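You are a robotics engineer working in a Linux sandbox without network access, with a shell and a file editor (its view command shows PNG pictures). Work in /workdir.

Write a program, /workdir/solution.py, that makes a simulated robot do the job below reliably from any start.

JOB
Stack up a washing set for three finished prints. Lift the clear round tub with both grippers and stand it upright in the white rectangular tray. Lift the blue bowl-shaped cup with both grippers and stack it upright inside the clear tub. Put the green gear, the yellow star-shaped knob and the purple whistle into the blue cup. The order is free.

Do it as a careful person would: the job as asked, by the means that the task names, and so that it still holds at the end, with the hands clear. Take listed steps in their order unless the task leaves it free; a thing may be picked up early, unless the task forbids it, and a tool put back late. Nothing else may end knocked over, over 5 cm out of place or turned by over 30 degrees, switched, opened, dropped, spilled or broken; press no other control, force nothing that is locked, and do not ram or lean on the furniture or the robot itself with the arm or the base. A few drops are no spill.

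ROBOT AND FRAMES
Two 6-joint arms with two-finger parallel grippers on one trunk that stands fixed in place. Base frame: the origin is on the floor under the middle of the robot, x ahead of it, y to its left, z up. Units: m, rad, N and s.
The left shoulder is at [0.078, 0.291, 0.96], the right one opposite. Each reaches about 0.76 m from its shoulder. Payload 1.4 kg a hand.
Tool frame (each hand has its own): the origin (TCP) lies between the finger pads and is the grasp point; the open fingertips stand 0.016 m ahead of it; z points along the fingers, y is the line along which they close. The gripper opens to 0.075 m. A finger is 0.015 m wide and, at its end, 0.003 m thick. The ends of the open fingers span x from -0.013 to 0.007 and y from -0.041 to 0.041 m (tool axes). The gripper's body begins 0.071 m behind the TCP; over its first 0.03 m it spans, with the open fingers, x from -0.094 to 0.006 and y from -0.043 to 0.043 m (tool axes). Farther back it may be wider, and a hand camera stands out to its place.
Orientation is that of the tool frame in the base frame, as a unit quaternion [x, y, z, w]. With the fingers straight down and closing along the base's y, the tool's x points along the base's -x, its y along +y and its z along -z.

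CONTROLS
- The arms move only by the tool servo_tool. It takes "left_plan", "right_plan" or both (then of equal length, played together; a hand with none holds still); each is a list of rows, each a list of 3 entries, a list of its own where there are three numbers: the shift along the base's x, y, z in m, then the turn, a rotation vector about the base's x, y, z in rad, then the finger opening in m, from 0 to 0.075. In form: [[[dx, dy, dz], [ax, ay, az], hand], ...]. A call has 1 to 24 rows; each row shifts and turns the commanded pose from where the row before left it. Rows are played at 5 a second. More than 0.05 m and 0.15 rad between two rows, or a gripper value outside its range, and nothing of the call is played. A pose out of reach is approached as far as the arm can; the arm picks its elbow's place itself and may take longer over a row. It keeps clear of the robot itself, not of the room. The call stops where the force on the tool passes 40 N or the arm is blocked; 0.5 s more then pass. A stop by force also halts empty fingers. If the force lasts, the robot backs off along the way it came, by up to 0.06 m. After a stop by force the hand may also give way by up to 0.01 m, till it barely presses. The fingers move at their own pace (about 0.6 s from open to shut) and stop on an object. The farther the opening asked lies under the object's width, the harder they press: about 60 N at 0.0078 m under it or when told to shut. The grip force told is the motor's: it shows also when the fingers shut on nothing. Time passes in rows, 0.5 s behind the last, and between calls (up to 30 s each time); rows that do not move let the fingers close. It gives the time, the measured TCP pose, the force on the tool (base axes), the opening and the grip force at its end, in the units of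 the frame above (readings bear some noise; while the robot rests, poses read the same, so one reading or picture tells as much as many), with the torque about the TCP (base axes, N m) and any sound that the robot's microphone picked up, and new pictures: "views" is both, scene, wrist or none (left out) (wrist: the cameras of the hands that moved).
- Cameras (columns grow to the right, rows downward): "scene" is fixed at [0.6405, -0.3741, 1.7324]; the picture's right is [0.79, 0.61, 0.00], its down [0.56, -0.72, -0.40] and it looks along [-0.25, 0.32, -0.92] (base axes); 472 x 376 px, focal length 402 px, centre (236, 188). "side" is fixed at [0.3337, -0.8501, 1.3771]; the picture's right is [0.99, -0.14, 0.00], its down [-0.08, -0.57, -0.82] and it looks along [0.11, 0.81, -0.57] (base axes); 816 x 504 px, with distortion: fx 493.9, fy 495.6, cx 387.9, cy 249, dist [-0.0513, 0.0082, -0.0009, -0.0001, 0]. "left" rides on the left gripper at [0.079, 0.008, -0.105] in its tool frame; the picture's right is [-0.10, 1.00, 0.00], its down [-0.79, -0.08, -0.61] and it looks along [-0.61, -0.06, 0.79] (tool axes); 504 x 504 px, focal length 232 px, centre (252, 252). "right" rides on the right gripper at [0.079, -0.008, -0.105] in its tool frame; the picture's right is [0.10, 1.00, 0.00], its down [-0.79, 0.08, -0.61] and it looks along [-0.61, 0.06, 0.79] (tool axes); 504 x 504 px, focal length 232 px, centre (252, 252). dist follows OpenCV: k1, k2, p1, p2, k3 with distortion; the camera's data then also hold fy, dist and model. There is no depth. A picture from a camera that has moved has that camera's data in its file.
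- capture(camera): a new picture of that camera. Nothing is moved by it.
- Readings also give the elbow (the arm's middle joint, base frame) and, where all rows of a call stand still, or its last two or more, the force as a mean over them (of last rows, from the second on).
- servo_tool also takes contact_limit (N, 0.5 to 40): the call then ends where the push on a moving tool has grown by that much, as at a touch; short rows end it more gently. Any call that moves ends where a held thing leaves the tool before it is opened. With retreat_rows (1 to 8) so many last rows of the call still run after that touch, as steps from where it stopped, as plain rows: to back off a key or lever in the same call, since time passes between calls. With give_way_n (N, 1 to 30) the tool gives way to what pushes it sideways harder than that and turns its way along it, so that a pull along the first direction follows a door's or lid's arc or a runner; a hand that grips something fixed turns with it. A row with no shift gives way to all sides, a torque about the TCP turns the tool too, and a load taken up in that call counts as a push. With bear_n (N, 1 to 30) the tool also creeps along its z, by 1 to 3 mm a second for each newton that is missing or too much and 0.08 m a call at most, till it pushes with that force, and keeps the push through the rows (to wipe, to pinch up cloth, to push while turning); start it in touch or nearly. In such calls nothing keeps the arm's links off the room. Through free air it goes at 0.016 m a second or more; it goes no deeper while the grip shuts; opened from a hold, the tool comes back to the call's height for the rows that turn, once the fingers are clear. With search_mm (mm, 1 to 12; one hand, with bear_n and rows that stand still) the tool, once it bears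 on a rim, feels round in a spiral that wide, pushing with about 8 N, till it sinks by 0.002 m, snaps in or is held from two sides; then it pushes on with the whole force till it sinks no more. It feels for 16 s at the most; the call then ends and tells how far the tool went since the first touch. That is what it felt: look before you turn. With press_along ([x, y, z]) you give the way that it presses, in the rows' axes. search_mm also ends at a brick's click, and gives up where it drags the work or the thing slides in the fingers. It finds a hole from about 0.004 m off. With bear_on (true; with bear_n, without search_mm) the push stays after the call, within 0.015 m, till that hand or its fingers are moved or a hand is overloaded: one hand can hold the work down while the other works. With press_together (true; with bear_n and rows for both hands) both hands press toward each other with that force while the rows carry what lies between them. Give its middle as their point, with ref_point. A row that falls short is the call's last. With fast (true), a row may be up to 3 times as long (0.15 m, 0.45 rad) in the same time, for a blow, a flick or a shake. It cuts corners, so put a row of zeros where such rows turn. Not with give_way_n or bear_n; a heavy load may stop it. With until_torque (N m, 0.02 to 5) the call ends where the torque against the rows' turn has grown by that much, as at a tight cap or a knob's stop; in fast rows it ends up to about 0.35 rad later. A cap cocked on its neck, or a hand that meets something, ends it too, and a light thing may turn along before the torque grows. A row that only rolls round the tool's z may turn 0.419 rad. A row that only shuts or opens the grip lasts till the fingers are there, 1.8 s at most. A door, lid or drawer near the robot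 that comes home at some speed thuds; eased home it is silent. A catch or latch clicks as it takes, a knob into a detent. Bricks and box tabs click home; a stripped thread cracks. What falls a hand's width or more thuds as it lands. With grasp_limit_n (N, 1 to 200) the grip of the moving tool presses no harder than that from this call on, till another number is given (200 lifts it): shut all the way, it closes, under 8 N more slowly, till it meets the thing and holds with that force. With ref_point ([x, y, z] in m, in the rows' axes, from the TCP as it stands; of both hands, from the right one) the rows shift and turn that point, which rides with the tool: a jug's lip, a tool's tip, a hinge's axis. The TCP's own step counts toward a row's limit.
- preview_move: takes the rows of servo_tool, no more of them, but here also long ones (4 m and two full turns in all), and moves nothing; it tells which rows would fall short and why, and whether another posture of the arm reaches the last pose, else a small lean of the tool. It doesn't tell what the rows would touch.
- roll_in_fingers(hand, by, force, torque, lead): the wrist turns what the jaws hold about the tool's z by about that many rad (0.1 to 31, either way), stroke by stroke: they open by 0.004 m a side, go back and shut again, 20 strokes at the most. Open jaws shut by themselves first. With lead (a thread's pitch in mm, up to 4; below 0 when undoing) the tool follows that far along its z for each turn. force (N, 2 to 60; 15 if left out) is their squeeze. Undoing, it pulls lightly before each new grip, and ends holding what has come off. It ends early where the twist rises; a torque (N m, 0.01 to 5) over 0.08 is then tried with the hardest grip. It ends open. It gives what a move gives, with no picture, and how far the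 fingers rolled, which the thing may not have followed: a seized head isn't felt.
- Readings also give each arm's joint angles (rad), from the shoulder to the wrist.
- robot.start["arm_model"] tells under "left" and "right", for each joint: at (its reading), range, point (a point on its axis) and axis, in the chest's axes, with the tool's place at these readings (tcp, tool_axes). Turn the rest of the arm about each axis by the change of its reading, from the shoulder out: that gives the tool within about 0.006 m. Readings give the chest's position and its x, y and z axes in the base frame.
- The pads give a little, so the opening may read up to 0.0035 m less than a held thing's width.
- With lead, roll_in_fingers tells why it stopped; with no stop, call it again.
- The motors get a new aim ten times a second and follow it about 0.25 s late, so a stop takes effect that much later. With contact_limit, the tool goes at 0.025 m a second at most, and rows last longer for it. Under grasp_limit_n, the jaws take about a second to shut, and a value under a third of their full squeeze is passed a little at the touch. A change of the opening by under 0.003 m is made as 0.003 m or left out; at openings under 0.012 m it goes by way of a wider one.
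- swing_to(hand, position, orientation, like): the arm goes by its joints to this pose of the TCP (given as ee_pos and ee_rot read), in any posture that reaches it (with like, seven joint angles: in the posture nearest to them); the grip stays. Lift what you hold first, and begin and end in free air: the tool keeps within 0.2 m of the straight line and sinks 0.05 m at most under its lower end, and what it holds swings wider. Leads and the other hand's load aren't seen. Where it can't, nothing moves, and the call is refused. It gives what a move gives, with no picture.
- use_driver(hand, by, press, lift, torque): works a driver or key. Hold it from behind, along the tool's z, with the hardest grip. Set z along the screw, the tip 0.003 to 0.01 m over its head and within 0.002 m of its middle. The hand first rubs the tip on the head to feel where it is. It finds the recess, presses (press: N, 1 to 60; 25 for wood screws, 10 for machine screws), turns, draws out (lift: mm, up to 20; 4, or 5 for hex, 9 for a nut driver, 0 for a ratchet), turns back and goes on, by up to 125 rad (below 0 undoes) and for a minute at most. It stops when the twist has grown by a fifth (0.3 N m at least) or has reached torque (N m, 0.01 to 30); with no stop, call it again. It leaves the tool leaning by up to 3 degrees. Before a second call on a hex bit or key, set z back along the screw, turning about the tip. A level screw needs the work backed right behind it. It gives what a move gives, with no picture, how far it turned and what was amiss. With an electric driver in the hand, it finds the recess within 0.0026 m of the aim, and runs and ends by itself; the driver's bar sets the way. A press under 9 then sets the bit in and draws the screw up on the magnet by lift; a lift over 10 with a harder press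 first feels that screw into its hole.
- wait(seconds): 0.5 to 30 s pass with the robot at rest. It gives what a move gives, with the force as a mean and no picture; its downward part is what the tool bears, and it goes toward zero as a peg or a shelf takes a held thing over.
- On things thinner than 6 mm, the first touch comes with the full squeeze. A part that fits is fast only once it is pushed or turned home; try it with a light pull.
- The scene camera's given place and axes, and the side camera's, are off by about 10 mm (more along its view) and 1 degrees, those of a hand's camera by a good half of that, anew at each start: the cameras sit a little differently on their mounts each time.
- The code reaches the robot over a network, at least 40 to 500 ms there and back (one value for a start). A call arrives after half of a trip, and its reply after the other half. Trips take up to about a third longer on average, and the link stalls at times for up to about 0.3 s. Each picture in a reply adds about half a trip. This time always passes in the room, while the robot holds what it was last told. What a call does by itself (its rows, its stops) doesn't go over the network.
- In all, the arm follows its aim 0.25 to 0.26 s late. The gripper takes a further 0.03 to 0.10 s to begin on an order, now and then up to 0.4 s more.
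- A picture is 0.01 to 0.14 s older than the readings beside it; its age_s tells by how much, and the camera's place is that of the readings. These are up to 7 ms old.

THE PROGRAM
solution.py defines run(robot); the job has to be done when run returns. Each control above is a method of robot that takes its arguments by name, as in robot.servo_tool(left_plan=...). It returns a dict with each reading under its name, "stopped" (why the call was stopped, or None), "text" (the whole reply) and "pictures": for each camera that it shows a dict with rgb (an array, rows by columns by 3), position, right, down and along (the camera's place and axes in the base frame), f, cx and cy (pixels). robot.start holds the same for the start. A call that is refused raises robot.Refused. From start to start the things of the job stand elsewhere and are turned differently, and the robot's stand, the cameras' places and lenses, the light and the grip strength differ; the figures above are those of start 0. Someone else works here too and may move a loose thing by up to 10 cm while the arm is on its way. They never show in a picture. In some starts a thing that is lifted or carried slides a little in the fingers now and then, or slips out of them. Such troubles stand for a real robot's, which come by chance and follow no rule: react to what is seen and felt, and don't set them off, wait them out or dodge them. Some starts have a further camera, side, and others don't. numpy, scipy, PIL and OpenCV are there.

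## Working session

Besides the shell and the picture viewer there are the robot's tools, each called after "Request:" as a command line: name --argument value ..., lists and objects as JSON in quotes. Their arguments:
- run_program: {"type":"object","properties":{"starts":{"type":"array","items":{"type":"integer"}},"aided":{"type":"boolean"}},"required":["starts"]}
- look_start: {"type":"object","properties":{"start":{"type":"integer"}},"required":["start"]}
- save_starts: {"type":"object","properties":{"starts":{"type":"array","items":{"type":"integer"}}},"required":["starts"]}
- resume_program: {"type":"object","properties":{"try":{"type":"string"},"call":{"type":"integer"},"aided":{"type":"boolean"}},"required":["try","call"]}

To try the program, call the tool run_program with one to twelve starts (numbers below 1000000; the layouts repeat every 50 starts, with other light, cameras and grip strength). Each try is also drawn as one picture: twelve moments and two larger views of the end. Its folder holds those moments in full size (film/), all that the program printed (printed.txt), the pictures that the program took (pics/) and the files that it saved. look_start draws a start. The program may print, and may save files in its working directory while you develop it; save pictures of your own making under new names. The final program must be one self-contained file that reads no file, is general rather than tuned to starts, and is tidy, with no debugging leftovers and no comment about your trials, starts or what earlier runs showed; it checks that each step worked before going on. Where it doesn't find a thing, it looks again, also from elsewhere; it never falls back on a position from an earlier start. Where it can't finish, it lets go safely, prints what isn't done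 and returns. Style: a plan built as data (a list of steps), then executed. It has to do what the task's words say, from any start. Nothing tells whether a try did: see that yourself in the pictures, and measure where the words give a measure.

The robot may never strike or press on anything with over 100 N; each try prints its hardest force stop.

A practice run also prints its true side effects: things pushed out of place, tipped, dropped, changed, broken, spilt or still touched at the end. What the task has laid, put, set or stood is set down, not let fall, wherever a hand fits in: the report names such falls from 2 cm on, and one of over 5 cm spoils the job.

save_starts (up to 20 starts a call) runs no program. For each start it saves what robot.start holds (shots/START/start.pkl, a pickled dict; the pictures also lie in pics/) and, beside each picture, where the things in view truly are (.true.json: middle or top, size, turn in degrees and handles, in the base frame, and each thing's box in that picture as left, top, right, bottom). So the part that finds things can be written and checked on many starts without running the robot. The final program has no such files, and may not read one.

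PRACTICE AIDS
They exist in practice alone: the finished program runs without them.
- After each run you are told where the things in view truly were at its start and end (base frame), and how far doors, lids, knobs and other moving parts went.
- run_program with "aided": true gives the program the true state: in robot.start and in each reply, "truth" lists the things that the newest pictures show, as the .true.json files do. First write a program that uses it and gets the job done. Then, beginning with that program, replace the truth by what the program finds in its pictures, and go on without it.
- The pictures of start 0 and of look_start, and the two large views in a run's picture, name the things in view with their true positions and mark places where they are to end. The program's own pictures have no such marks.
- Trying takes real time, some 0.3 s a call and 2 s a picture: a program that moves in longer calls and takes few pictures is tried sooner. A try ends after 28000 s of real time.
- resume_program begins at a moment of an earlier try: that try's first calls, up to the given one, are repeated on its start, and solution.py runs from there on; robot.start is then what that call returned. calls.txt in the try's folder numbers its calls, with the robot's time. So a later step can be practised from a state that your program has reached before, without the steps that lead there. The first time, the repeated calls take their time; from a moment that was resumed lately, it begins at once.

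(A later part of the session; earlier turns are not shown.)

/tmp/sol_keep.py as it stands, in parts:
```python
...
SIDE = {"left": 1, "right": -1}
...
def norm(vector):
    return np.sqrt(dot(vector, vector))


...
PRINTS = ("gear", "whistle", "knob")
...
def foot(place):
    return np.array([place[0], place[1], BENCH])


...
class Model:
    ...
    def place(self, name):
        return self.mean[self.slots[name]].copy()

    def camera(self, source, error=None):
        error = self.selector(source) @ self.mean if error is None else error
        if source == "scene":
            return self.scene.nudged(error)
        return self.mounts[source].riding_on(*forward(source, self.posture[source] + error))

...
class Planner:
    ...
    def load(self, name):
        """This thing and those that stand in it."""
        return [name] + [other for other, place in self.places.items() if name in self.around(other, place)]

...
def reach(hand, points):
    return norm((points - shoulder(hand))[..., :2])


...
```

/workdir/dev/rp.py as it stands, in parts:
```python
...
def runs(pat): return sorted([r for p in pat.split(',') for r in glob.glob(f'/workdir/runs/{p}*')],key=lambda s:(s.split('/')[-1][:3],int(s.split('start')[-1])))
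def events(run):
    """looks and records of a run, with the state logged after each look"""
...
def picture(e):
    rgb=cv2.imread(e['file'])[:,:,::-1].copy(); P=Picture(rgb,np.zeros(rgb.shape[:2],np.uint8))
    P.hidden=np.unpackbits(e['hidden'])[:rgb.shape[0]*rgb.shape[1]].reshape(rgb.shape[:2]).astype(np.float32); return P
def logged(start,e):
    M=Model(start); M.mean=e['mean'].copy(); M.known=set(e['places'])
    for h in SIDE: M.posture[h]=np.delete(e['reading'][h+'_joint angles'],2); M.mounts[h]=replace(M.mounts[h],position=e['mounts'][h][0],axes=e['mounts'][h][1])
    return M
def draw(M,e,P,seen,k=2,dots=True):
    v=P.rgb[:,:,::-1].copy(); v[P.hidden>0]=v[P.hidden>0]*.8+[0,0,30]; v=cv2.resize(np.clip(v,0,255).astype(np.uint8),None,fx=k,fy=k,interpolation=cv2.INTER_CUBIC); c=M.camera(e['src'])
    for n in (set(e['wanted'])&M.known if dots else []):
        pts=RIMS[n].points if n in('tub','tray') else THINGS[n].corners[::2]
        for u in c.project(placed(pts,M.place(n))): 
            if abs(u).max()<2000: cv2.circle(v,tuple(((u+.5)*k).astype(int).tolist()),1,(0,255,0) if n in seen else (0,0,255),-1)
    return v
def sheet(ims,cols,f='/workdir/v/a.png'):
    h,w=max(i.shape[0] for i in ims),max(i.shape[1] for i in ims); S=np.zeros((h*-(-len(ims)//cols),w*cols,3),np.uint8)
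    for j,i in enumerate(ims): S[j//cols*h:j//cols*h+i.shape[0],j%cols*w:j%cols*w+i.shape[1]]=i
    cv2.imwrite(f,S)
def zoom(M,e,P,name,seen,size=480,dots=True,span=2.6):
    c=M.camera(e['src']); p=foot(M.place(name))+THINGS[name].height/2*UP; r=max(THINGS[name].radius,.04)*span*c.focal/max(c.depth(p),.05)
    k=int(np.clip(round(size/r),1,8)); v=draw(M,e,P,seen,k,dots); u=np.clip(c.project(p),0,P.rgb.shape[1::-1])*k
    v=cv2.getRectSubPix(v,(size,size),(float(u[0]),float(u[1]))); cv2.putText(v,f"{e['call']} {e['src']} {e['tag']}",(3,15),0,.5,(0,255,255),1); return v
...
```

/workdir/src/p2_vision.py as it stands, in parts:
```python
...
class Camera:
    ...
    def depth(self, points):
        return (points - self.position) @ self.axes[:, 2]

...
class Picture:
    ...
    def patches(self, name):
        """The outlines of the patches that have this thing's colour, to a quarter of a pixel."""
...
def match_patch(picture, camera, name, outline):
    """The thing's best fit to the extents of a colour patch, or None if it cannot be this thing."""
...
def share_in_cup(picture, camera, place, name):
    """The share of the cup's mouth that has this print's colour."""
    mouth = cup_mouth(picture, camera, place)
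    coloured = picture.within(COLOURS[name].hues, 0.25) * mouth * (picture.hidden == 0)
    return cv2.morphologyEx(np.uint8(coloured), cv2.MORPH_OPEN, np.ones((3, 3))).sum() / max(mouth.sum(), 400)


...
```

```bash
cd /workdir && cat src/p1_geometry.py; cat dev/cm.py; ls runs | tail -15; cat runs/017*63*/printed.txt | head -80
```

```text
"""Stack a washing set: three prints into the cup, the cup into the tub, the tub into the tray.

The cameras and the arms' joint readings are calibrated against each other while the robot works.
The cup and the tub are lifted by their rims with both grippers. What only one arm can reach is
first slid nearer on the bench; the tray is slid back to its place afterwards.
"""
import itertools
from dataclasses import dataclass, replace

import cv2
import numpy as np
from scipy.ndimage import map_coordinates
from scipy.spatial.transform import Rotation

# ---------------------------------------------------------------- geometry

deg = np.radians
UP = np.array([0.0, 0.0, 1.0])
BENCH = 0.75
SIDE = {"left": 1, "right": -1}
OTHER = {"left": "right", "right": "left"}

UPPER_ARM, FOREARM, WRIST_LINK, FOREARM_BEND = 0.264, 0.25224, 0.074, 0.2402
WRIST_TO_TCP = np.array([0.044, 0.0, 0.1663])
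JOINT_MIN = np.array([-2.583, -1.536, 0.035, -1.536, 0.035, -2.059])
JOINT_MAX = np.array([3.019, 2.059, 3.054, 1.536, 3.107, 2.059])
FULL_GAP = 0.075

# A finger's outline along the tool's z: its thickness at the front edge, and its back edge.
FINGER_FRONT, FINGER_TIP = 0.006, 0.016
FINGER_THICKNESS = ([-0.054, -0.048, -0.040, -0.028, -0.016, -0.008, 0.0, 0.008, 0.015],
                    [0.0244, 0.0223, 0.019, 0.014, 0.0088, 0.0065, 0.0053, 0.0038, 0.0026])
FINGER_BACK = ([-0.06, -0.04, -0.025, -0.01, 0.0, 0.008, 0.015],
               [-0.065, -0.0446, -0.0333, -0.0243, -0.0176, -0.0106, -0.0042])
TIP_CORNER = np.array([FINGER_FRONT, 0.0, FINGER_TIP])
HAND_CAMERA = np.array([0.085, 0.0, -0.11])


def turn(vector):
    """Rotation matrices of rotation vectors (..., 3)."""
    vector = np.asarray(vector, float)
    matrices = Rotation.from_rotvec(vector.reshape(-1, 3)).as_matrix()
    return matrices.reshape(vector.shape[:-1] + (3, 3))


def about(axis, angle):
    """Rotation matrices about the base axis with this index."""
    return turn(np.asarray(angle, float)[..., None] * np.eye(3)[axis])


def turn_between(start, end):
    return Rotation.from_matrix(end @ np.swapaxes(start, -1, -2)).as_rotvec()


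def between(start, end, t):
    """The poses at these fractions of the straight way from one pose to another."""
    return start[0] + t[:, None] * (end[0] - start[0]), turn(t[:, None] * turn_between(start[1], end[1])) @ start[1]


def heading_of(vector):
    return np.arctan2(vector[..., 1], vector[..., 0])


def level(angle):
    """Horizontal unit vectors with these headings."""
    angle = np.asarray(angle, float)
    return np.stack([np.cos(angle), np.sin(angle), np.zeros_like(angle)], -1)


def wrap(angle, period=2 * np.pi):
    return (angle + period / 2) % period - period / 2


def dot(a, b):
    return (a * b).sum(-1)


def norm(vector):
    return np.sqrt(dot(vector, vector))


def attitude(heading, tilt, lean=0.0):
    """Tool axes: fingers down, tilted forward along the heading, then leant about the heading."""
    return about(2, heading) @ about(0, lean) @ about(1, -np.asarray(tilt)) @ np.diag([-1.0, 1.0, -1.0])


def shoulder(hand):
    return np.array([0.06, 0.3 * SIDE[hand], 0.96])


def arm_chain(hand, q):
    """TCP, tool axes, the centres of shoulder, elbow and both wrist joints, and joint 5's axis."""
    side = SIDE[hand]
    q = np.moveaxis(np.asarray(q, float), -1, 0)
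    out = level(-side * q[0])

    def link(angle):
        return np.sin(angle)[..., None] * out + np.cos(angle)[..., None] * UP

    pitch = q[1] + q[2] + q[3]
    root = shoulder(hand) + 0.02 * out
    elbow = root + UPPER_ARM * link(q[1])
    fourth = elbow + FOREARM * link(q[1] + q[2] - FOREARM_BEND)
    wrist = fourth + WRIST_LINK * link(pitch)
    axes = about(2, -side * q[0]) @ about(1, pitch) @ about(0, side * (np.pi / 2 - q[4])) @ about(2, -side * q[5])
    return wrist + axes @ WRIST_TO_TCP, axes, (root, elbow, fourth, wrist), link(pitch - np.pi / 2)


def forward(hand, q):
    return arm_chain(hand, q)[:2]


def inverse(hand, position, axes):
    """Joint angles for tool poses, and how much stretch the arm has left there (m)."""
    side = SIDE[hand]
    to_wrist = position - axes @ WRIST_TO_TCP - shoulder(hand)
    azimuth = heading_of(to_wrist)
    out = level(azimuth)
    along, tool_x = axes[..., 2], axes[..., 0]
    pitch = np.arctan2(dot(along, out), along[..., 2]) % (2 * np.pi)
    sin, cos = np.sin(pitch)[..., None], np.cos(pitch)[..., None]
    link, fifth = sin * out + cos * UP, sin * UP - cos * out
    q5 = np.pi / 2 + side * np.arctan2(dot(np.cross(link, along), fifth), dot(link, along))
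    q6 = -side * np.arctan2(dot(np.cross(-fifth, tool_x), along), dot(-fifth, tool_x))
    span = to_wrist - 0.02 * out - WRIST_LINK * link
    length = norm(span)
    bend = np.arccos(np.clip((length ** 2 - UPPER_ARM ** 2 - FOREARM ** 2) / (2 * UPPER_ARM * FOREARM), -1, 1))
    q2 = (np.arctan2(dot(span, out), span[..., 2])
          - np.arctan2(FOREARM * np.sin(bend), UPPER_ARM + FOREARM * np.cos(bend)))
    q3 = bend + FOREARM_BEND
    return np.stack([-side * azimuth, q2, q3, pitch - q2 - q3, q5, q6], -1), UPPER_ARM + FOREARM - length


def ring(radius, height, count=48, centre=(0.0, 0.0)):
    return radius * level(np.arange(count) * 2 * np.pi / count) + [centre[0], centre[1], height]


def prism(outline, height):
    outline = np.asarray(outline, float)
    return np.vstack([outline, outline + height * UP])


@dataclass(frozen=True)
class Thing:
    """A thing standing on the bench: the corners of its shape about its foot, and its bounds."""
    corners: np.ndarray
    radius: float
    height: float
    period: float = 1e-6  # the turn after which it looks the same

    @property
    def yaws(self):
        return np.arange(0, self.period, deg(20))


def knob_outline():
    angles = np.arange(72) * np.pi / 36
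    return (0.0202 + 0.0018 * np.cos(6 * angles))[:, None] * level(angles)


TRAY_HALF = np.array([0.12, 0.08])
WHISTLE_BODY = np.array([0.013, 0.0, 0.0])
THINGS = {
    "gear": Thing(np.vstack([prism(ring(0.0246, 0), 0.008), ring(0.009, 0.018, 24)]), 0.025, 0.018),
    "knob": Thing(np.vstack([prism(knob_outline(), 0.011), ring(0.008, 0.026, 24)]), 0.022, 0.026, deg(60)),
    "whistle": Thing(np.vstack([prism(ring(0.012, 0, 24, WHISTLE_BODY), 0.016),
                                prism([[-0.025, 0.004, 0], [-0.025, 0.012, 0]], 0.016),
                                ring(0.004, 0.009, 12, (0.027, 0.0))]), 0.028, 0.016, deg(360)),
    "cup": Thing(np.vstack([ring(0.042, 0.06), ring(0.0348, 0)]), 0.042, 0.06),
    "tub": Thing(np.vstack([ring(0.06, 0.09), ring(0.056, 0)]), 0.06, 0.09),
    "tray": Thing(prism([[x * TRAY_HALF[0], y * TRAY_HALF[1], 0] for x in (-1, 1) for y in (-1, 1)], 0.04),
                  0.144, 0.04, deg(180)),
}
PRINTS = ("gear", "whistle", "knob")


def placed(points, place):
    """Points of a thing in the base frame, for its place (x, y, yaw)."""
    cos, sin = np.cos(place[2]), np.sin(place[2])
    return points @ np.array([[cos, sin, 0], [-sin, cos, 0], [0, 0, 1]]) + foot(place)


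def foot(place):
    return np.array([place[0], place[1], BENCH])


def finger_edges(side, opening, z):
    """Points at these depths on a finger's inner front, outer front and inner back edge."""
    inner, front = np.full(len(z), side * opening / 2), np.full(len(z), FINGER_FRONT)
    return (np.c_[front, inner, z], np.c_[front, inner + side * np.interp(z, *FINGER_THICKNESS), z],
            np.c_[np.interp(z, *FINGER_BACK), inner, z])


def gripper_parts(opening):
    """Points on the two fingers and on the gripper's body, in the tool frame."""
    fingers = [np.vstack(finger_edges(side, opening, np.linspace(-0.06, FINGER_TIP, 20))) for side in (-1, 1)]
    half = max(0.043, opening / 2 + 0.026)
    body = itertools.product(np.linspace(-0.094, 0.006, 5), np.linspace(-half, half, 5), (-0.071, -0.1))
    return fingers + [np.array(list(body))]


def hand_points(opening):
    """Points on all of a hand that may touch the room: its gripper and its camera."""
    return np.vstack([*gripper_parts(opening), HAND_CAMERA + list(itertools.product((-0.02, 0.02), repeat=3))])


def loss(residuals):
    """What the robust fit below minimises."""
    return 1.5 ** 2 * np.log1p((residuals / 1.5) ** 2).sum()


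def fit(misfit, mean, covariance, start=None, scales=(8, 4, 2, 1.5, 1.5)):
    """Robust least squares with a Gaussian prior: the estimate, its covariance and its misfits."""
    prior = np.linalg.inv(covariance)
    estimate = np.array(mean if start is None else start, float)
    for scale in scales:
        residuals = misfit(estimate)
        slopes = np.array([misfit(estimate + step) - residuals for step in 1e-5 * np.eye(len(estimate))]) / 1e-5
        weighted = slopes / (1 + (residuals / scale) ** 2)
        information = prior + weighted @ slopes.T
        estimate -= np.linalg.solve(information, weighted @ residuals + prior @ (estimate - mean))
    return estimate, np.linalg.inv(information), misfit(estimate)


import sys
_a=sys.argv; sys.argv=_a[:1]
exec(open('/workdir/dev/rp.py').read().split("if __name__")[0])
def top(start,e):
    M=logged(start,e); P=picture(e); c=M.camera('scene'); B=map_bench(P,c,e['places']); G=bench_grid(.004,.76)
    px=c.project(G).astype(np.float32); v=cv2.remap(P.rgb,px[...,0],px[...,1],1)[:,:,::-1].copy(); v[B.clutter==0]=v[B.clutter==0]*.5+[0,0,127]
    v[abs(B.from_edge(G))<.002]=[0,255,0]; v=cv2.resize(np.clip(v[::-1,::-1],0,255).astype(np.uint8),None,fx=1.35,fy=1.35); cv2.putText(v,str(e['call']),(3,15),0,.5,(0,255,255),1); return v
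ims=[]
for a in _a[1:]:
    pat,*calls=a.split(':'); start,E=events(runs(pat)[0])
    for cl in calls: ims.append(top(start,[e for e in E if e.get('call')==int(cl)][0]))
sheet(ims,min(4,len(ims)))
016_start51
016_start52
016_start7
017_start53
017_start54
017_start55
017_start56
017_start57
017_start58
017_start59
017_start60
017_start61
017_start62
017_start63
017_start64
put the whistle into the cup: the whistle does not show where it was
put the knob into the cup: no way within the arms' reach is free
The washing set is stacked.
cpu 23
```

```bash
cd /workdir && export OMP_NUM_THREADS=1 OPENBLAS_NUM_THREADS=1; cat dev/show.py; cat dev/rp.py; python3 dev/show.py 017_start63 2 | head -120
```

```text
import sys,glob,pickle,numpy as np
sys.path[:0]=['/workdir/dev']
from data import NM
np.set_printoptions(precision=3,suppress=True,linewidth=170)
def show(run,lvl):
    log=pickle.load(open(run+'/log.pkl','rb')); T={}; call=0; rd=None; inv={v:k for k,v in NM.items()}; pics=0
    print('==',run)
    for i,(n,kw,r) in enumerate(log):
        for t in r.get('truth',[]):
            if 'centre' in t and t['name'] in inv: T[inv[t['name']]]=t
        if 'left_ee_pos' in r: rd=r
        if not n.startswith('note') and n!='start': call+=1
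        if n=='note:move': print(call,f"{rd['time_s']:.0f}s",kw['text'])
        if n=='note:setback': print(call,'  !!',kw['why'])
        if n=='note:release': rel=kw; gaps=[rd[h+'_finger_gap'] for h in kw['hands']]
        if n=='note:peek' and rel['name'] in T: t=T[rel['name']]; print(call,'     release at',t['centre'],'foot',round((t['foot_top_z'][0]-.75)*1000),'tilt',t['tilt'],'gap',gaps)
        if n=='note:confirm' and lvl>1: print(call,'   confirm',kw['name'])
        if n=='note:seen' and lvl>1:
            print(call,'      ',kw['src'],' '.join(f"{k[:3]}{np.round((kw['places'][k][:2]-T[k]['centre'][:2])*1000).astype(int) if k in T else ''}" for k in kw['found']),'MISS' if set(kw['wanted'])-set(kw['found']) else '',*sorted(set(kw['wanted'])-set(kw['found'])))
if __name__=='__main__':
    for run in sorted(glob.glob(f'/workdir/runs/{sys.argv[1]}*'),key=lambda s:int(s.split('start')[-1])): show(run,int(sys.argv[2]) if sys.argv[2:] else 1)
import sys,glob,pickle,re,os,time
sys.path[:0]=['/workdir/dev']
from data import NM
exec(''.join(open(f'/workdir/src/{f}.py').read() for f in('p1_geometry','p2_vision','p3_model','p4_planning')))
np.set_printoptions(precision=1,suppress=True,linewidth=170)
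def runs(pat): return sorted([r for p in pat.split(',') for r in glob.glob(f'/workdir/runs/{p}*')],key=lambda s:(s.split('/')[-1][:3],int(s.split('start')[-1])))
def events(run):
    """looks and records of a run, with the state logged after each look"""
    log=pickle.load(open(run+'/log.pkl','rb')); byc={}
    for f in sorted(glob.glob(run+'/pics/*.png')): byc.setdefault(re.search(r'_(\w+)\.png',os.path.basename(f)).group(1),[]).append(f)
    T={};call=0;last={};inv={v:k for k,v in NM.items()};tag='';out=[]
    for n,kw,r in log:
        if 'left_ee_pos' in r: rd=r
        for t in r.get('truth',[]):
            if 'centre' in t and t['name'] in inv: T[inv[t['name']]]=t
        if not n.startswith('note') and n!='start': call+=1
        for c in r.get('pictures',{}): last[c]=byc[c].pop(0)
        if n=='note:survey': tag='survey'
        if n=='note:confirm': tag='confirm '+kw['name']
        if n=='note:record': out.append(dict(kind='record',**kw))
        if n=='note:seen': out.append(dict(kind='seen',call=call,tag=tag,file=last[kw['src']],reading=rd,truth=dict(T),**kw))
    return log[0][2],out
def picture(e):
    rgb=cv2.imread(e['file'])[:,:,::-1].copy(); P=Picture(rgb,np.zeros(rgb.shape[:2],np.uint8))
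    P.hidden=np.unpackbits(e['hidden'])[:rgb.shape[0]*rgb.shape[1]].reshape(rgb.shape[:2]).astype(np.float32); return P
def logged(start,e):
    M=Model(start); M.mean=e['mean'].copy(); M.known=set(e['places'])
    for h in SIDE: M.posture[h]=np.delete(e['reading'][h+'_joint angles'],2); M.mounts[h]=replace(M.mounts[h],position=e['mounts'][h][0],axes=e['mounts'][h][1])
    return M
def draw(M,e,P,seen,k=2,dots=True):
    v=P.rgb[:,:,::-1].copy(); v[P.hidden>0]=v[P.hidden>0]*.8+[0,0,30]; v=cv2.resize(np.clip(v,0,255).astype(np.uint8),None,fx=k,fy=k,interpolation=cv2.INTER_CUBIC); c=M.camera(e['src'])
    for n in (set(e['wanted'])&M.known if dots else []):
        pts=RIMS[n].points if n in('tub','tray') else THINGS[n].corners[::2]
        for u in c.project(placed(pts,M.place(n))): 
            if abs(u).max()<2000: cv2.circle(v,tuple(((u+.5)*k).astype(int).tolist()),1,(0,255,0) if n in seen else (0,0,255),-1)
    return v
def sheet(ims,cols,f='/workdir/v/a.png'):
    h,w=max(i.shape[0] for i in ims),max(i.shape[1] for i in ims); S=np.zeros((h*-(-len(ims)//cols),w*cols,3),np.uint8)
    for j,i in enumerate(ims): S[j//cols*h:j//cols*h+i.shape[0],j%cols*w:j%cols*w+i.shape[1]]=i
    cv2.imwrite(f,S)
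def zoom(M,e,P,name,seen,size=480,dots=True,span=2.6):
    c=M.camera(e['src']); p=foot(M.place(name))+THINGS[name].height/2*UP; r=max(THINGS[name].radius,.04)*span*c.focal/max(c.depth(p),.05)
    k=int(np.clip(round(size/r),1,8)); v=draw(M,e,P,seen,k,dots); u=np.clip(c.project(p),0,P.rgb.shape[1::-1])*k
    v=cv2.getRectSubPix(v,(size,size),(float(u[0]),float(u[1]))); cv2.putText(v,f"{e['call']} {e['src']} {e['tag']}",(3,15),0,.5,(0,255,255),1); return v
if __name__=='__main__':
    ims=[]
    for a in sys.argv[1:]:
        pat,name,*calls=a.split(':'); start,E=events(runs(pat)[0])
        for cl in calls:
            e=[e for e in E if e.get('call')==int(cl.strip('n'))][0]; M=logged(start,e); P=picture(e)
            ims.append(zoom(M,e,P,name,e['found'],dots='n' not in cl) if name!='all' else draw(M,e,P,e['found'],1))
    sheet(ims,min(4,len(ims)))
== /workdir/runs/017_start63
5        scene cup[-17  -9] gea[-14  -9] kno[-10 -10] tra[-8 -8] tub[-12  -7] whi[-14  -7] 
5        scene  
7        left cup[-5 -1] gea[-2 -3] kno[ 1 -5] tra[ 4 -4] tub[ 0 -1] whi[-2 -2] 
9        left gea[-3  1] kno[-4 -1] tra[-4 -4] tub[-4  0] whi[-3  0] MISS cup
12        right cup[-2  2] gea[-1  3] tub[0 2] whi[0 3] MISS knob tray
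14        right cup[-1  4] gea[0 3] tub[1 3] whi[1 4] MISS knob tray
16        scene cup[-1  4] gea[0 3] kno[1 1] tra[3 0] tub[1 3] whi[1 3] 
16        scene  
16 33s carry gear [0.482 0.021]->[0.559 0.245] z3 T0 ['l h-60 t20 l0'] c0.0
18    confirm gear
19        left gea[1 3] whi[1 4] MISS cup knob
24    confirm cup
25        left cup[0 5] kno[1 2] whi[1 4] 
28      release at [0.559, 0.24, 0.763] foot 4 tilt 0 gap [0.016]
33        scene cup[0 5] kno[1 2] tra[2 1] tub[1 4] whi[1 4] MISS gear
33        scene  
33 70s carry whistle [0.565 0.066]->[0.559 0.246] z19 T0 ['l h-10 t30 l0'] c0.3
35    confirm whistle
36        left  MISS cup knob whistle
37        scene cup[0 5] kno[1 2] MISS whistle
37   !! the whistle does not show where it was
40        scene cup[0 5] kno[1 2] tra[2 1] tub[1 4] whi[-1  4] 
40        scene  MISS gear
40 84s carry whistle [0.517 0.116]->[0.559 0.246] z19 T0 ['l h-10 t20 l0'] c0.0
42    confirm whistle
43        left cup[-1  5] whi[0 4] MISS knob
48    confirm cup
49        left cup[-1  6] MISS knob
52      release at [0.56, 0.241, 0.78] foot 22 tilt 0 gap [0.0229]
57        scene cup[-2  6] kno[1 2] tra[2 1] tub[1 4] MISS whistle
57        scene  MISS gear
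57 117s carry knob [ 0.422 -0.146]->[0.56  0.247] z33 T0 ['l h-50 t30 l0'] c0.3
59    confirm knob
60        left kno[0 2] MISS cup
67    confirm cup
68        left cup[-2  7] 
71      release at [0.56, 0.242, 0.795] foot 32 tilt 0 gap [0.0167]
76        scene cup[0 7] kno[426 228] tra[1 1] tub[0 4] 
76        scene  MISS gear whistle
76   !! no way within the arms' reach is free
77        scene cup[0 7] tra[1 2] tub[0 4] MISS knob
77        scene  MISS gear whistle
77 157s slide cup [0.561 0.248]->[0.485 0.095] z0 T0 ['l h-90 t20 l7'] c0.0
79    confirm cup
80        left cup[0 7] 
85      release at [0.488, 0.092, 0.781] foot 0 tilt 1 gap [0.0036]
90        scene cup[-1  5] tra[1 2] tub[1 4] 
90        scene  MISS gear knob whistle
90 196s slide tub [ 0.544 -0.108]->[ 0.515 -0.07 ] z0 T0 ['r h-68 t20 l3'] c0.0
91    confirm tub
92        right tub[0 5] MISS cup
97      release at [0.514, -0.077, 0.795] foot 0 tilt 0 gap [0.0025]
102        scene cup[-1  5] tra[1 2] tub[0 5] 
102        scene  MISS gear knob whistle
102 222s carry cup [0.487 0.097]->[ 0.519 -0.073] z18 T15 ['l h-30 t35 l-7', 'r h-15 t20 l12'] c6.5
104    confirm cup
105        left cup[0 5] 
106        right cup[-1  5] 
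111    confirm tub
112        left tub[1 5] 
113        right tub[1 4] 
116      release at [0.52, -0.079, 0.799] foot 16 tilt 3 gap [0.0034, 0.0041]
121        scene cup[-1  3] tra[1 2] tub[0 5] 
121        scene  MISS gear knob whistle
121 260s slide tray [ 0.508 -0.355]->[ 0.5   -0.265] z0 T0 ['r h-23 t15 l0'] c0.0
123    confirm tray
124        right tra[1 2] MISS cup
129      release at [0.501, -0.272, 0.77] foot 0 tilt 0 gap [0.0025]
134        scene cup[-1  3] tra[1 2] tub[0 4] 
134        scene  MISS gear knob whistle
134 287s carry tub [ 0.514 -0.076]->[ 0.47  -0.255] z3 T0 ['l h-30 t55 l-3', 'r h-15 t20 l3'] c2.4
135    confirm tub
136        left tub[0 4] MISS cup
137        right cup[2 4] tub[-2  3] 
143    confirm tray
144        left  MISS tray
145        right tra[1 2] 
148      release at [0.467, -0.259, 0.799] foot 4 tilt 0 gap [0.0052, 0.0027]
154        scene cup[1 2] tra[1 2] MISS tub
154        scene  MISS gear knob whistle
154 326s slide tray [ 0.502 -0.269]->[ 0.508 -0.355] z0 T0 ['r h-24 t15 l0'] c0.4
156    confirm tray
157        right tra[1 2] MISS cup
162      release at [0.506, -0.352, 0.77] foot 0 tilt 0 gap [0.0025]
167        scene cup[1 1] tra[1 2] MISS tub
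167        scene  MISS gear knob whistle
```

```bash
cd /workdir && export OMP_NUM_THREADS=1 OPENBLAS_NUM_THREADS=1; python3 - <<'E'
import sys
sys.argv=['x']
exec(open('/workdir/dev/rp.py').read().split("if __name__")[0])
start,E=events(runs('017_start63')[0])
e=[e for e in E if e.get('call')==76][0]; M=logged(start,e); P=picture(e)
print(M.place('knob')*1000)
c=M.camera('scene')
for o in P.patches('knob'):
    s=match_patch(P,c,'knob',o)
    if s: print(s.place*1000,s.quality)
for n in PRINTS: print(n,share_in_cup(P,c,M.place('cup'),n))
sheet([draw(M,e,P,e['found'],2),zoom(M,e,P,'knob',e['found'],dots=False)],2)
E
```

```text
[974.8 462.  711.6]
[974.6 461.8 711.8] 0.8989438255256137
[731.1 321.6 765.6] 0.11308998120732472
[551.6 252.5  73.3] 0.8993896676638059
[988.3 386.2 351.2] 0.6503792524749916
[947.9 164.  -12.8] 0.2671427855856295
[ 703.4 -200.6  466. ] 0.2730872259368212
[ 777.3  110.6 1003.9] 0.4068213337609395
gear 0.0
whistle 0.04281345565749235
knob 0.1529051987767584
```

View /workdir/v/a.png

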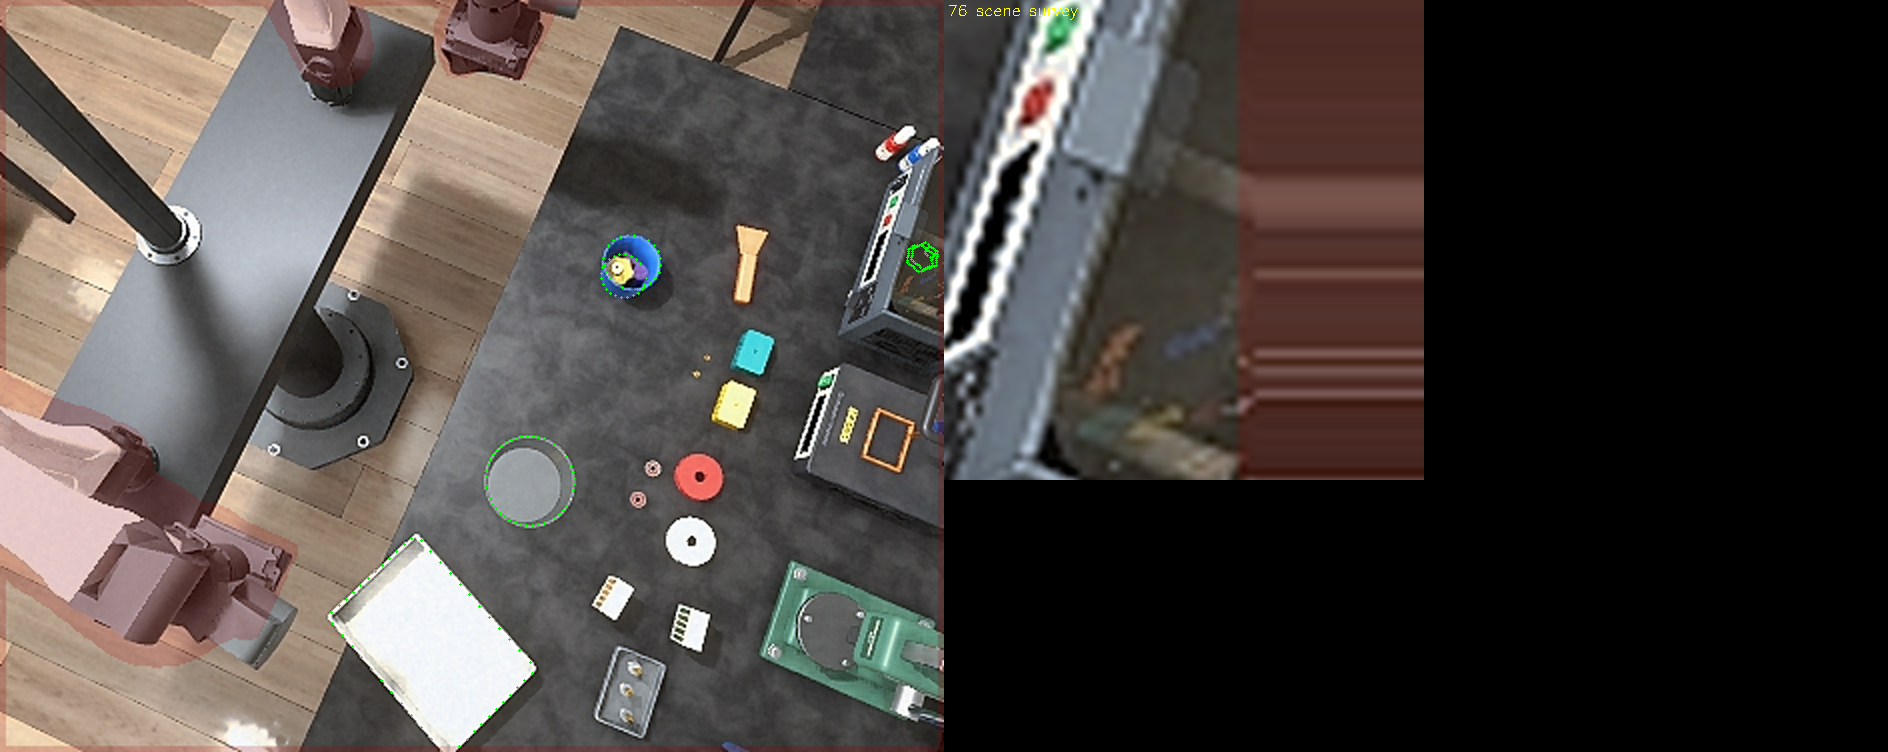

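```bash
cd /workdir && export OMP_NUM_THREADS=1 OPENBLAS_NUM_THREADS=1; cat > dev/ps.py <<'E'
import sys
_a=sys.argv; sys.argv=['x']
exec(open('/workdir/dev/rp.py').read().split("if __name__")[0])
out=[]
for run in runs(_a[1]):
    start,E=events(run)
    E=[e for e in E if e['kind']=='seen' and len(e['wanted'])>0]
    seen=set()
    for j,e in enumerate(E):
        if e['call'] in seen or (j>8 and j%2): continue
        seen.add(e['call'])
        M=logged(start,e); P=picture(e); c=M.camera(e['src'])
        for n in ('cup',*PRINTS):
            if n not in e['truth']: continue
            for o in P.patches(n):
                s=match_patch(P,c,n,o)
                if s and s.quality>.45:
                    m=np.zeros(P.light.shape,np.uint8); cv2.fillPoly(m,[np.rint(o).astype(np.int32)],1); m=m>0
                    d=norm(s.place[:2]-e['truth'][n]['centre'][:2])
                    out.append((run.split('/')[-1],e['call'],e['src'],n,d,s.quality,np.median(P.hsv[...,2][m]),np.median(P.hsv[...,1][m]),np.median(P.hsv[...,2]),min(reach(h,foot(s.place)) for h in SIDE),float(c.depth(foot(s.place))),s.place))
pickle.dump(out,open(_a[2],'wb'))
E
(timeout 550 python3 dev/ps.py 017 /tmp/a.pkl & timeout 550 python3 dev/ps.py 014,016 /tmp/b.pkl; wait); python3 - <<'E'
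import pickle,numpy as np
np.set_printoptions(precision=2,suppress=True,linewidth=170)
o=pickle.load(open('/tmp/a.pkl','rb'))+pickle.load(open('/tmp/b.pkl','rb'))
for n in('cup','gear','whistle','knob'):
  for sc in (True,False):
    t=np.array([x[5:10] for x in o if x[3]==n and x[4]<.04 and (x[2]=='scene')==sc]); f=[x for x in o if x[3]==n and x[4]>=.04 and (x[2]=='scene')==sc]
    print(n,'scene' if sc else 'hand',len(t),'true val',np.quantile(t[:,1],[0,.01,.1,.5]),'sat',np.quantile(t[:,2],[0,.01,.1,.5]),'reach',t[:,4].max())
    f=[x for x in f if x[5]>.5 and (sc or x[10]<.5)]
    print('  false',len(f))
    for x in sorted(f,key=lambda x:-x[5])[:12]: print('     ',x[:3],np.array(x[4:11]),x[11])
E
```

```text
cup scene 621 true val [0.36 0.4  0.53 0.65] sat [0.33 0.37 0.45 0.6 ] reach 0.7469486337716843
  false 2
      ('016_start19', 5, 'scene') [0.04 0.94 0.65 0.79 0.31 0.62 1.18] [0.66 0.14 0.06]
      ('016_start19', 5, 'scene') [0.04 0.77 0.62 0.79 0.31 0.62 1.18] [0.66 0.14 0.21]
cup hand 457 true val [0.26 0.32 0.43 0.63] sat [0.29 0.36 0.74 0.81] reach 0.7463113144461077
  false 2
      ('017_start54', 155, 'right') [0.48 0.51 0.54 0.48 0.31 0.88 0.44] [ 0.93 -0.38 -0.22]
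      ('016_start52', 98, 'left') [0.65 0.5  0.54 0.42 0.51 0.98 0.43] [ 1.04 -0.24  0.23]
gear scene 155 true val [0.42 0.44 0.53 0.75] sat [0.25 0.26 0.35 0.47] reach 0.6432196532141271
  false 4
      ('017_start53', 97, 'scene') [0.68 0.64 0.52 0.35 0.41 0.93 1.17] [ 0.99 -0.36  0.24]
      ('017_start53', 29, 'scene') [0.69 0.58 0.52 0.35 0.42 0.94 1.17] [ 0.99 -0.36 -0.16]
      ('017_start53', 128, 'scene') [0.53 0.55 0.52 0.36 0.41 0.93 1.17] [ 0.99 -0.36 -0.16]
      ('017_start53', 16, 'scene') [0.69 0.51 0.52 0.35 0.41 0.94 1.18] [ 1.   -0.36 -0.27]
gear hand 274 true val [0.26 0.27 0.39 0.61] sat [0.49 0.5  0.59 0.63] reach 0.6428790950260637
  false 2
      ('017_start63', 92, 'right') [0.59 0.52 0.38 0.37 0.37 0.97 0.44] [ 1.02 -0.15 -0.01]
      ('016_start19', 148, 'left') [0.57 0.52 0.44 0.36 0.52 1.   0.43] [ 1.03 -0.08 -0.15]
whistle scene 239 true val [0.16 0.4  0.53 0.7 ] sat [0.21 0.23 0.28 0.36] reach 0.6110976199049308
  false 0
whistle hand 293 true val [0.25 0.25 0.39 0.53] sat [0.31 0.36 0.42 0.45] reach 0.63606503042967
  false 0
knob scene 416 true val [0.62 0.64 0.77 0.91] sat [0.13 0.14 0.22 0.38] reach 0.6200723894293033
  false 55
      ('017_start63', 76, 'scene') [0.48 0.9  0.24 0.2  0.44 0.93 1.14] [0.97 0.46 0.71]
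      ('017_start63', 154, 'scene') [0.7  0.76 0.97 0.35 0.43 0.66 1.14] [0.72 0.38 0.11]
      ('017_start64', 5, 'scene') [0.48 0.74 0.67 0.11 0.4  0.85 1.05] [ 0.9  -0.2   0.16]
      ('017_start63', 121, 'scene') [0.67 0.66 0.35 0.2  0.43 0.93 1.12] [0.98 0.39 0.71]
      ('017_start63', 167, 'scene') [0.77 0.66 0.96 0.36 0.44 0.66 1.14] [0.72 0.38 0.13]
      ('017_start64', 16, 'scene') [0.47 0.65 0.69 0.11 0.4  0.84 1.04] [ 0.89 -0.19  0.43]
      ('017_start63', 40, 'scene') [0.78 0.65 0.34 0.2  0.44 0.93 1.12] [0.99 0.38 0.71]
      ('016_start7', 67, 'scene') [0.6  0.65 0.99 0.35 0.43 0.73 1.08] [0.77 0.48 0.45]
      ('017_start63', 76, 'scene') [0.46 0.65 0.34 0.2  0.44 0.93 1.12] [0.99 0.39 0.35]
      ('017_start63', 167, 'scene') [0.9  0.65 0.35 0.2  0.44 0.93 1.12] [0.99 0.38 0.18]
      ('016_start7', 139, 'scene') [0.59 0.64 0.99 0.35 0.42 0.73 1.08] [0.77 0.48 0.46]
      ('016_start7', 16, 'scene') [0.69 0.64 0.99 0.35 0.43 0.73 1.08] [0.77 0.48 0.44]
knob hand 272 true val [0.45 0.5  0.69 0.84] sat [0.2  0.34 0.47 0.63] reach 0.6212594411050072
  false 25
      ('016_start18', 167, 'right') [0.09 0.72 0.67 0.5  0.24 0.5  0.31] [ 0.55 -0.17 -0.1 ]
      ('014_start16', 142, 'right') [0.52 0.71 1.   0.12 0.36 0.65 0.41] [ 0.7  -0.38 -0.01]
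      ('016_start19', 93, 'right') [0.07 0.71 0.69 0.58 0.28 0.44 0.39] [0.48 0.16 0.32]
      ('016_start19', 93, 'right') [0.07 0.67 0.67 0.54 0.28 0.44 0.39] [0.48 0.16 0.24]
      ('016_start18', 167, 'right') [0.08 0.65 0.59 0.45 0.24 0.5  0.31] [ 0.54 -0.17  0.03]
      ('016_start51', 182, 'right') [0.32 0.64 0.27 0.21 0.3  0.71 0.43] [0.76 0.21 0.36]
      ('014_start13', 101, 'right') [0.43 0.63 0.48 0.11 0.42 0.54 0.41] [ 0.6  -0.32  0.04]
      ('016_start50', 86, 'left') [0.29 0.61 0.77 0.75 0.28 0.73 0.45] [0.78 0.16 0.82]
      ('016_start7', 14, 'right') [0.29 0.61 0.99 0.11 0.3  0.81 0.4 ] [ 0.85 -0.12  0.25]
      ('014_start11', 145, 'right') [0.07 0.61 0.99 0.12 0.6  0.53 0.27] [ 0.59 -0.3   0.3 ]
      ('017_start63', 106, 'right') [0.3  0.6  0.72 0.75 0.31 0.73 0.44] [0.77 0.13 0.33]
      ('016_start7', 156, 'right') [0.29 0.6  0.98 0.13 0.27 0.79 0.48] [ 0.84 -0.14  0.56]
```

```bash
cd /workdir && export OMP_NUM_THREADS=1 OPENBLAS_NUM_THREADS=1; cat > dev/sc.py <<'E'
import sys
_a=sys.argv; sys.argv=['x']
exec(open('/workdir/dev/rp.py').read().split("if __name__")[0])
out=[]
for run in runs(_a[1]):
    start,E=events(run); seen=set(); last=None
    for j,e in enumerate(E):
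        if e['kind']=='record': last=e['name']; continue
        if e['call'] in seen or e['tag']=='confirm' or 'cup' not in e['found']: continue
        if e['tag'].startswith('confirm'): continue
        seen.add(e['call'])
        M=logged(start,e); P=picture(e); c=M.camera(e['src'])
        for n in PRINTS:
            if n not in e['truth']: continue
            T=e['truth']; inside=T[n]['foot_top_z'][0]>.7515
            out.append((run.split('/')[-1],e['call'],e['src'],n,inside,n==last,share_in_cup(P,c,M.place('cup'),n),n in e['found']))
pickle.dump(out,open(_a[2],'wb'))
E
(timeout 550 python3 dev/sc.py 017 /tmp/a.pkl & timeout 550 python3 dev/sc.py 014,016 /tmp/b.pkl; wait); python3 - <<'E'
import pickle,numpy as np
np.set_printoptions(precision=3,suppress=True,linewidth=170)
o=pickle.load(open('/tmp/a.pkl','rb'))+pickle.load(open('/tmp/b.pkl','rb'))
for n in('gear','whistle','knob'):
    a=sorted((x[6],x[0],x[1]) for x in o if x[3]==n and x[4] and x[5]); print(n,'just put',len(a),[(round(s,3),r,c) for s,r,c in a[:5]])
    a=sorted((x[6],x[0],x[1]) for x in o if x[3]==n and not x[4]); print(n,'outside',len(a),[(round(s,3),r,c) for s,r,c in a[-4:]])
    a=np.array([x[6] for x in o if x[3]==n and x[4] and not x[5]]); print(n,'earlier',np.quantile(a,[0,.1,.5,.9]))
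E
```

```text
gear just put 30 [(np.float64(0.0), '017_start59', 38), (np.float64(0.088), '017_start64', 34), (np.float64(0.093), '016_start0', 33), (np.float64(0.098), '016_start19', 36), (np.float64(0.104), '016_start52', 47)]
gear outside 152 [(np.float64(0.0), '017_start64', 7), (np.float64(0.0), '017_start64', 12), (np.float64(0.0), '017_start64', 14), (np.float64(0.0), '017_start64', 16)]
gear earlier [0.    0.    0.    0.028]
whistle just put 28 [(np.float64(0.064), '017_start57', 53), (np.float64(0.066), '014_start11', 65), (np.float64(0.083), '014_start16', 53), (np.float64(0.088), '016_start7', 52), (np.float64(0.088), '014_start14', 54)]
whistle outside 187 [(np.float64(0.055), '017_start57', 101), (np.float64(0.055), '017_start57', 113), (np.float64(0.081), '016_start0', 105), (np.float64(0.081), '016_start0', 119)]
whistle earlier [0.    0.    0.    0.078]
knob just put 30 [(np.float64(0.09), '016_start7', 88), (np.float64(0.098), '017_start62', 73), (np.float64(0.104), '014_start9', 79), (np.float64(0.11), '014_start10', 99), (np.float64(0.115), '014_start14', 73)]
knob outside 214 [(np.float64(0.0), '017_start64', 14), (np.float64(0.0), '017_start64', 16), (np.float64(0.0), '017_start64', 34), (np.float64(0.0), '017_start64', 55)]
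knob earlier [0.028 0.091 0.182 0.226]
```

```bash
cd /workdir && export OMP_NUM_THREADS=1 OPENBLAS_NUM_THREADS=1; python3 dev/show.py 017_start59 2 | sed -n 8,30p; python3 - <<'E'
import pickle
o=pickle.load(open('/tmp/a.pkl','rb'))+pickle.load(open('/tmp/b.pkl','rb'))
print([(x[0],x[1],round(x[6],3),x[7]) for x in o if x[3]=='whistle' and not x[4] and x[6]>0.004])
import sys
sys.argv=['x']
exec(open('/workdir/dev/rp.py').read().split("if __name__")[0])
start,E=events(runs('016_start0')[0])
for e in E:
    if e.get('call') in (52,53,54,55,56,57,105,119): print(e['call'],e['truth']['whistle'])
E
python3 dev/rp.py 017_start59:cup:38n 016_start0:cup:105n 017_start57:cup:53n:101n
```

```text
16        scene cup[-1  1] gea[-1  0] kno[0 0] tra[ 0 -1] tub[-1  0] MISS whistle
16        scene  
18        left cup[ 0 -1] gea[0 0] kno[ 0 -2] tub[0 0] whi[-1  0] MISS tray
19 40s carry gear [0.497 0.015]->[0.642 0.133] z21 T0 ['l h-20 t35 l0'] c7.6
21    confirm gear
22        left cup[0 0] gea[0 0] kno[ 1 -3] MISS whistle
27    confirm cup
28        left cup[0 1] MISS knob whistle
31      release at [0.642, 0.132, 0.778] foot 19 tilt 1 gap [0.0162]
36        scene cup[0 0] kno[ 0 -2] tra[ 1 -3] tub[ 0 -1] MISS gear whistle
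36        scene  
38        left cup[ 0 -1] kno[ 0 -2] tub[ 0 -1] whi[-1  0] MISS tray
39 82s carry whistle [0.483 0.192]->[0.646 0.134] z27 T-22 ['l h10 t35 l0'] c1.0
41    confirm whistle
42        left cup[ 0 -1] whi[-1 -1] MISS knob
47    confirm cup
48        left cup[0 1] MISS knob
51      release at [0.65, 0.134, 0.787] foot 29 tilt 0 gap [0.0234]
56        scene cup[ 2 -1] kno[ 0 -2] tra[ 1 -4] tub[ 0 -1] MISS whistle
56        scene  MISS gear
56 116s carry knob [ 0.477 -0.162]->[0.638 0.136] z33 T0 ['l h-40 t40 l0'] c1.2
59    confirm knob
60        left kno[ 1 -3] MISS cup
[('017_start57', 101, np.float64(0.055), False), ('017_start57', 113, np.float64(0.055), False), ('016_start0', 105, np.float64(0.081), False), ('016_start0', 119, np.float64(0.081), False)]
53 {'name': 'printed whistle', 'centre': [0.574, 0.179, 0.78], 'size': [0.05, 0.024, 0.016], 'yaw': -37.0, 'tilt': 0, 'foot_top_z': [0.772, 0.788]}
105 {'name': 'printed whistle', 'centre': [0.556, 0.015, 0.774], 'size': [0.05, 0.024, 0.016], 'yaw': -6.0, 'tilt': 38, 'foot_top_z': [0.751, 0.796]}
105 {'name': 'printed whistle', 'centre': [0.556, 0.015, 0.774], 'size': [0.05, 0.024, 0.016], 'yaw': -6.0, 'tilt': 38, 'foot_top_z': [0.751, 0.796]}
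119 {'name': 'printed whistle', 'centre': [0.556, 0.015, 0.774], 'size': [0.05, 0.024, 0.016], 'yaw': -6.0, 'tilt': 38, 'foot_top_z': [0.751, 0.796]}
119 {'name': 'printed whistle', 'centre': [0.556, 0.015, 0.774], 'size': [0.05, 0.024, 0.016], 'yaw': -6.0, 'tilt': 38, 'foot_top_z': [0.751, 0.796]}
```

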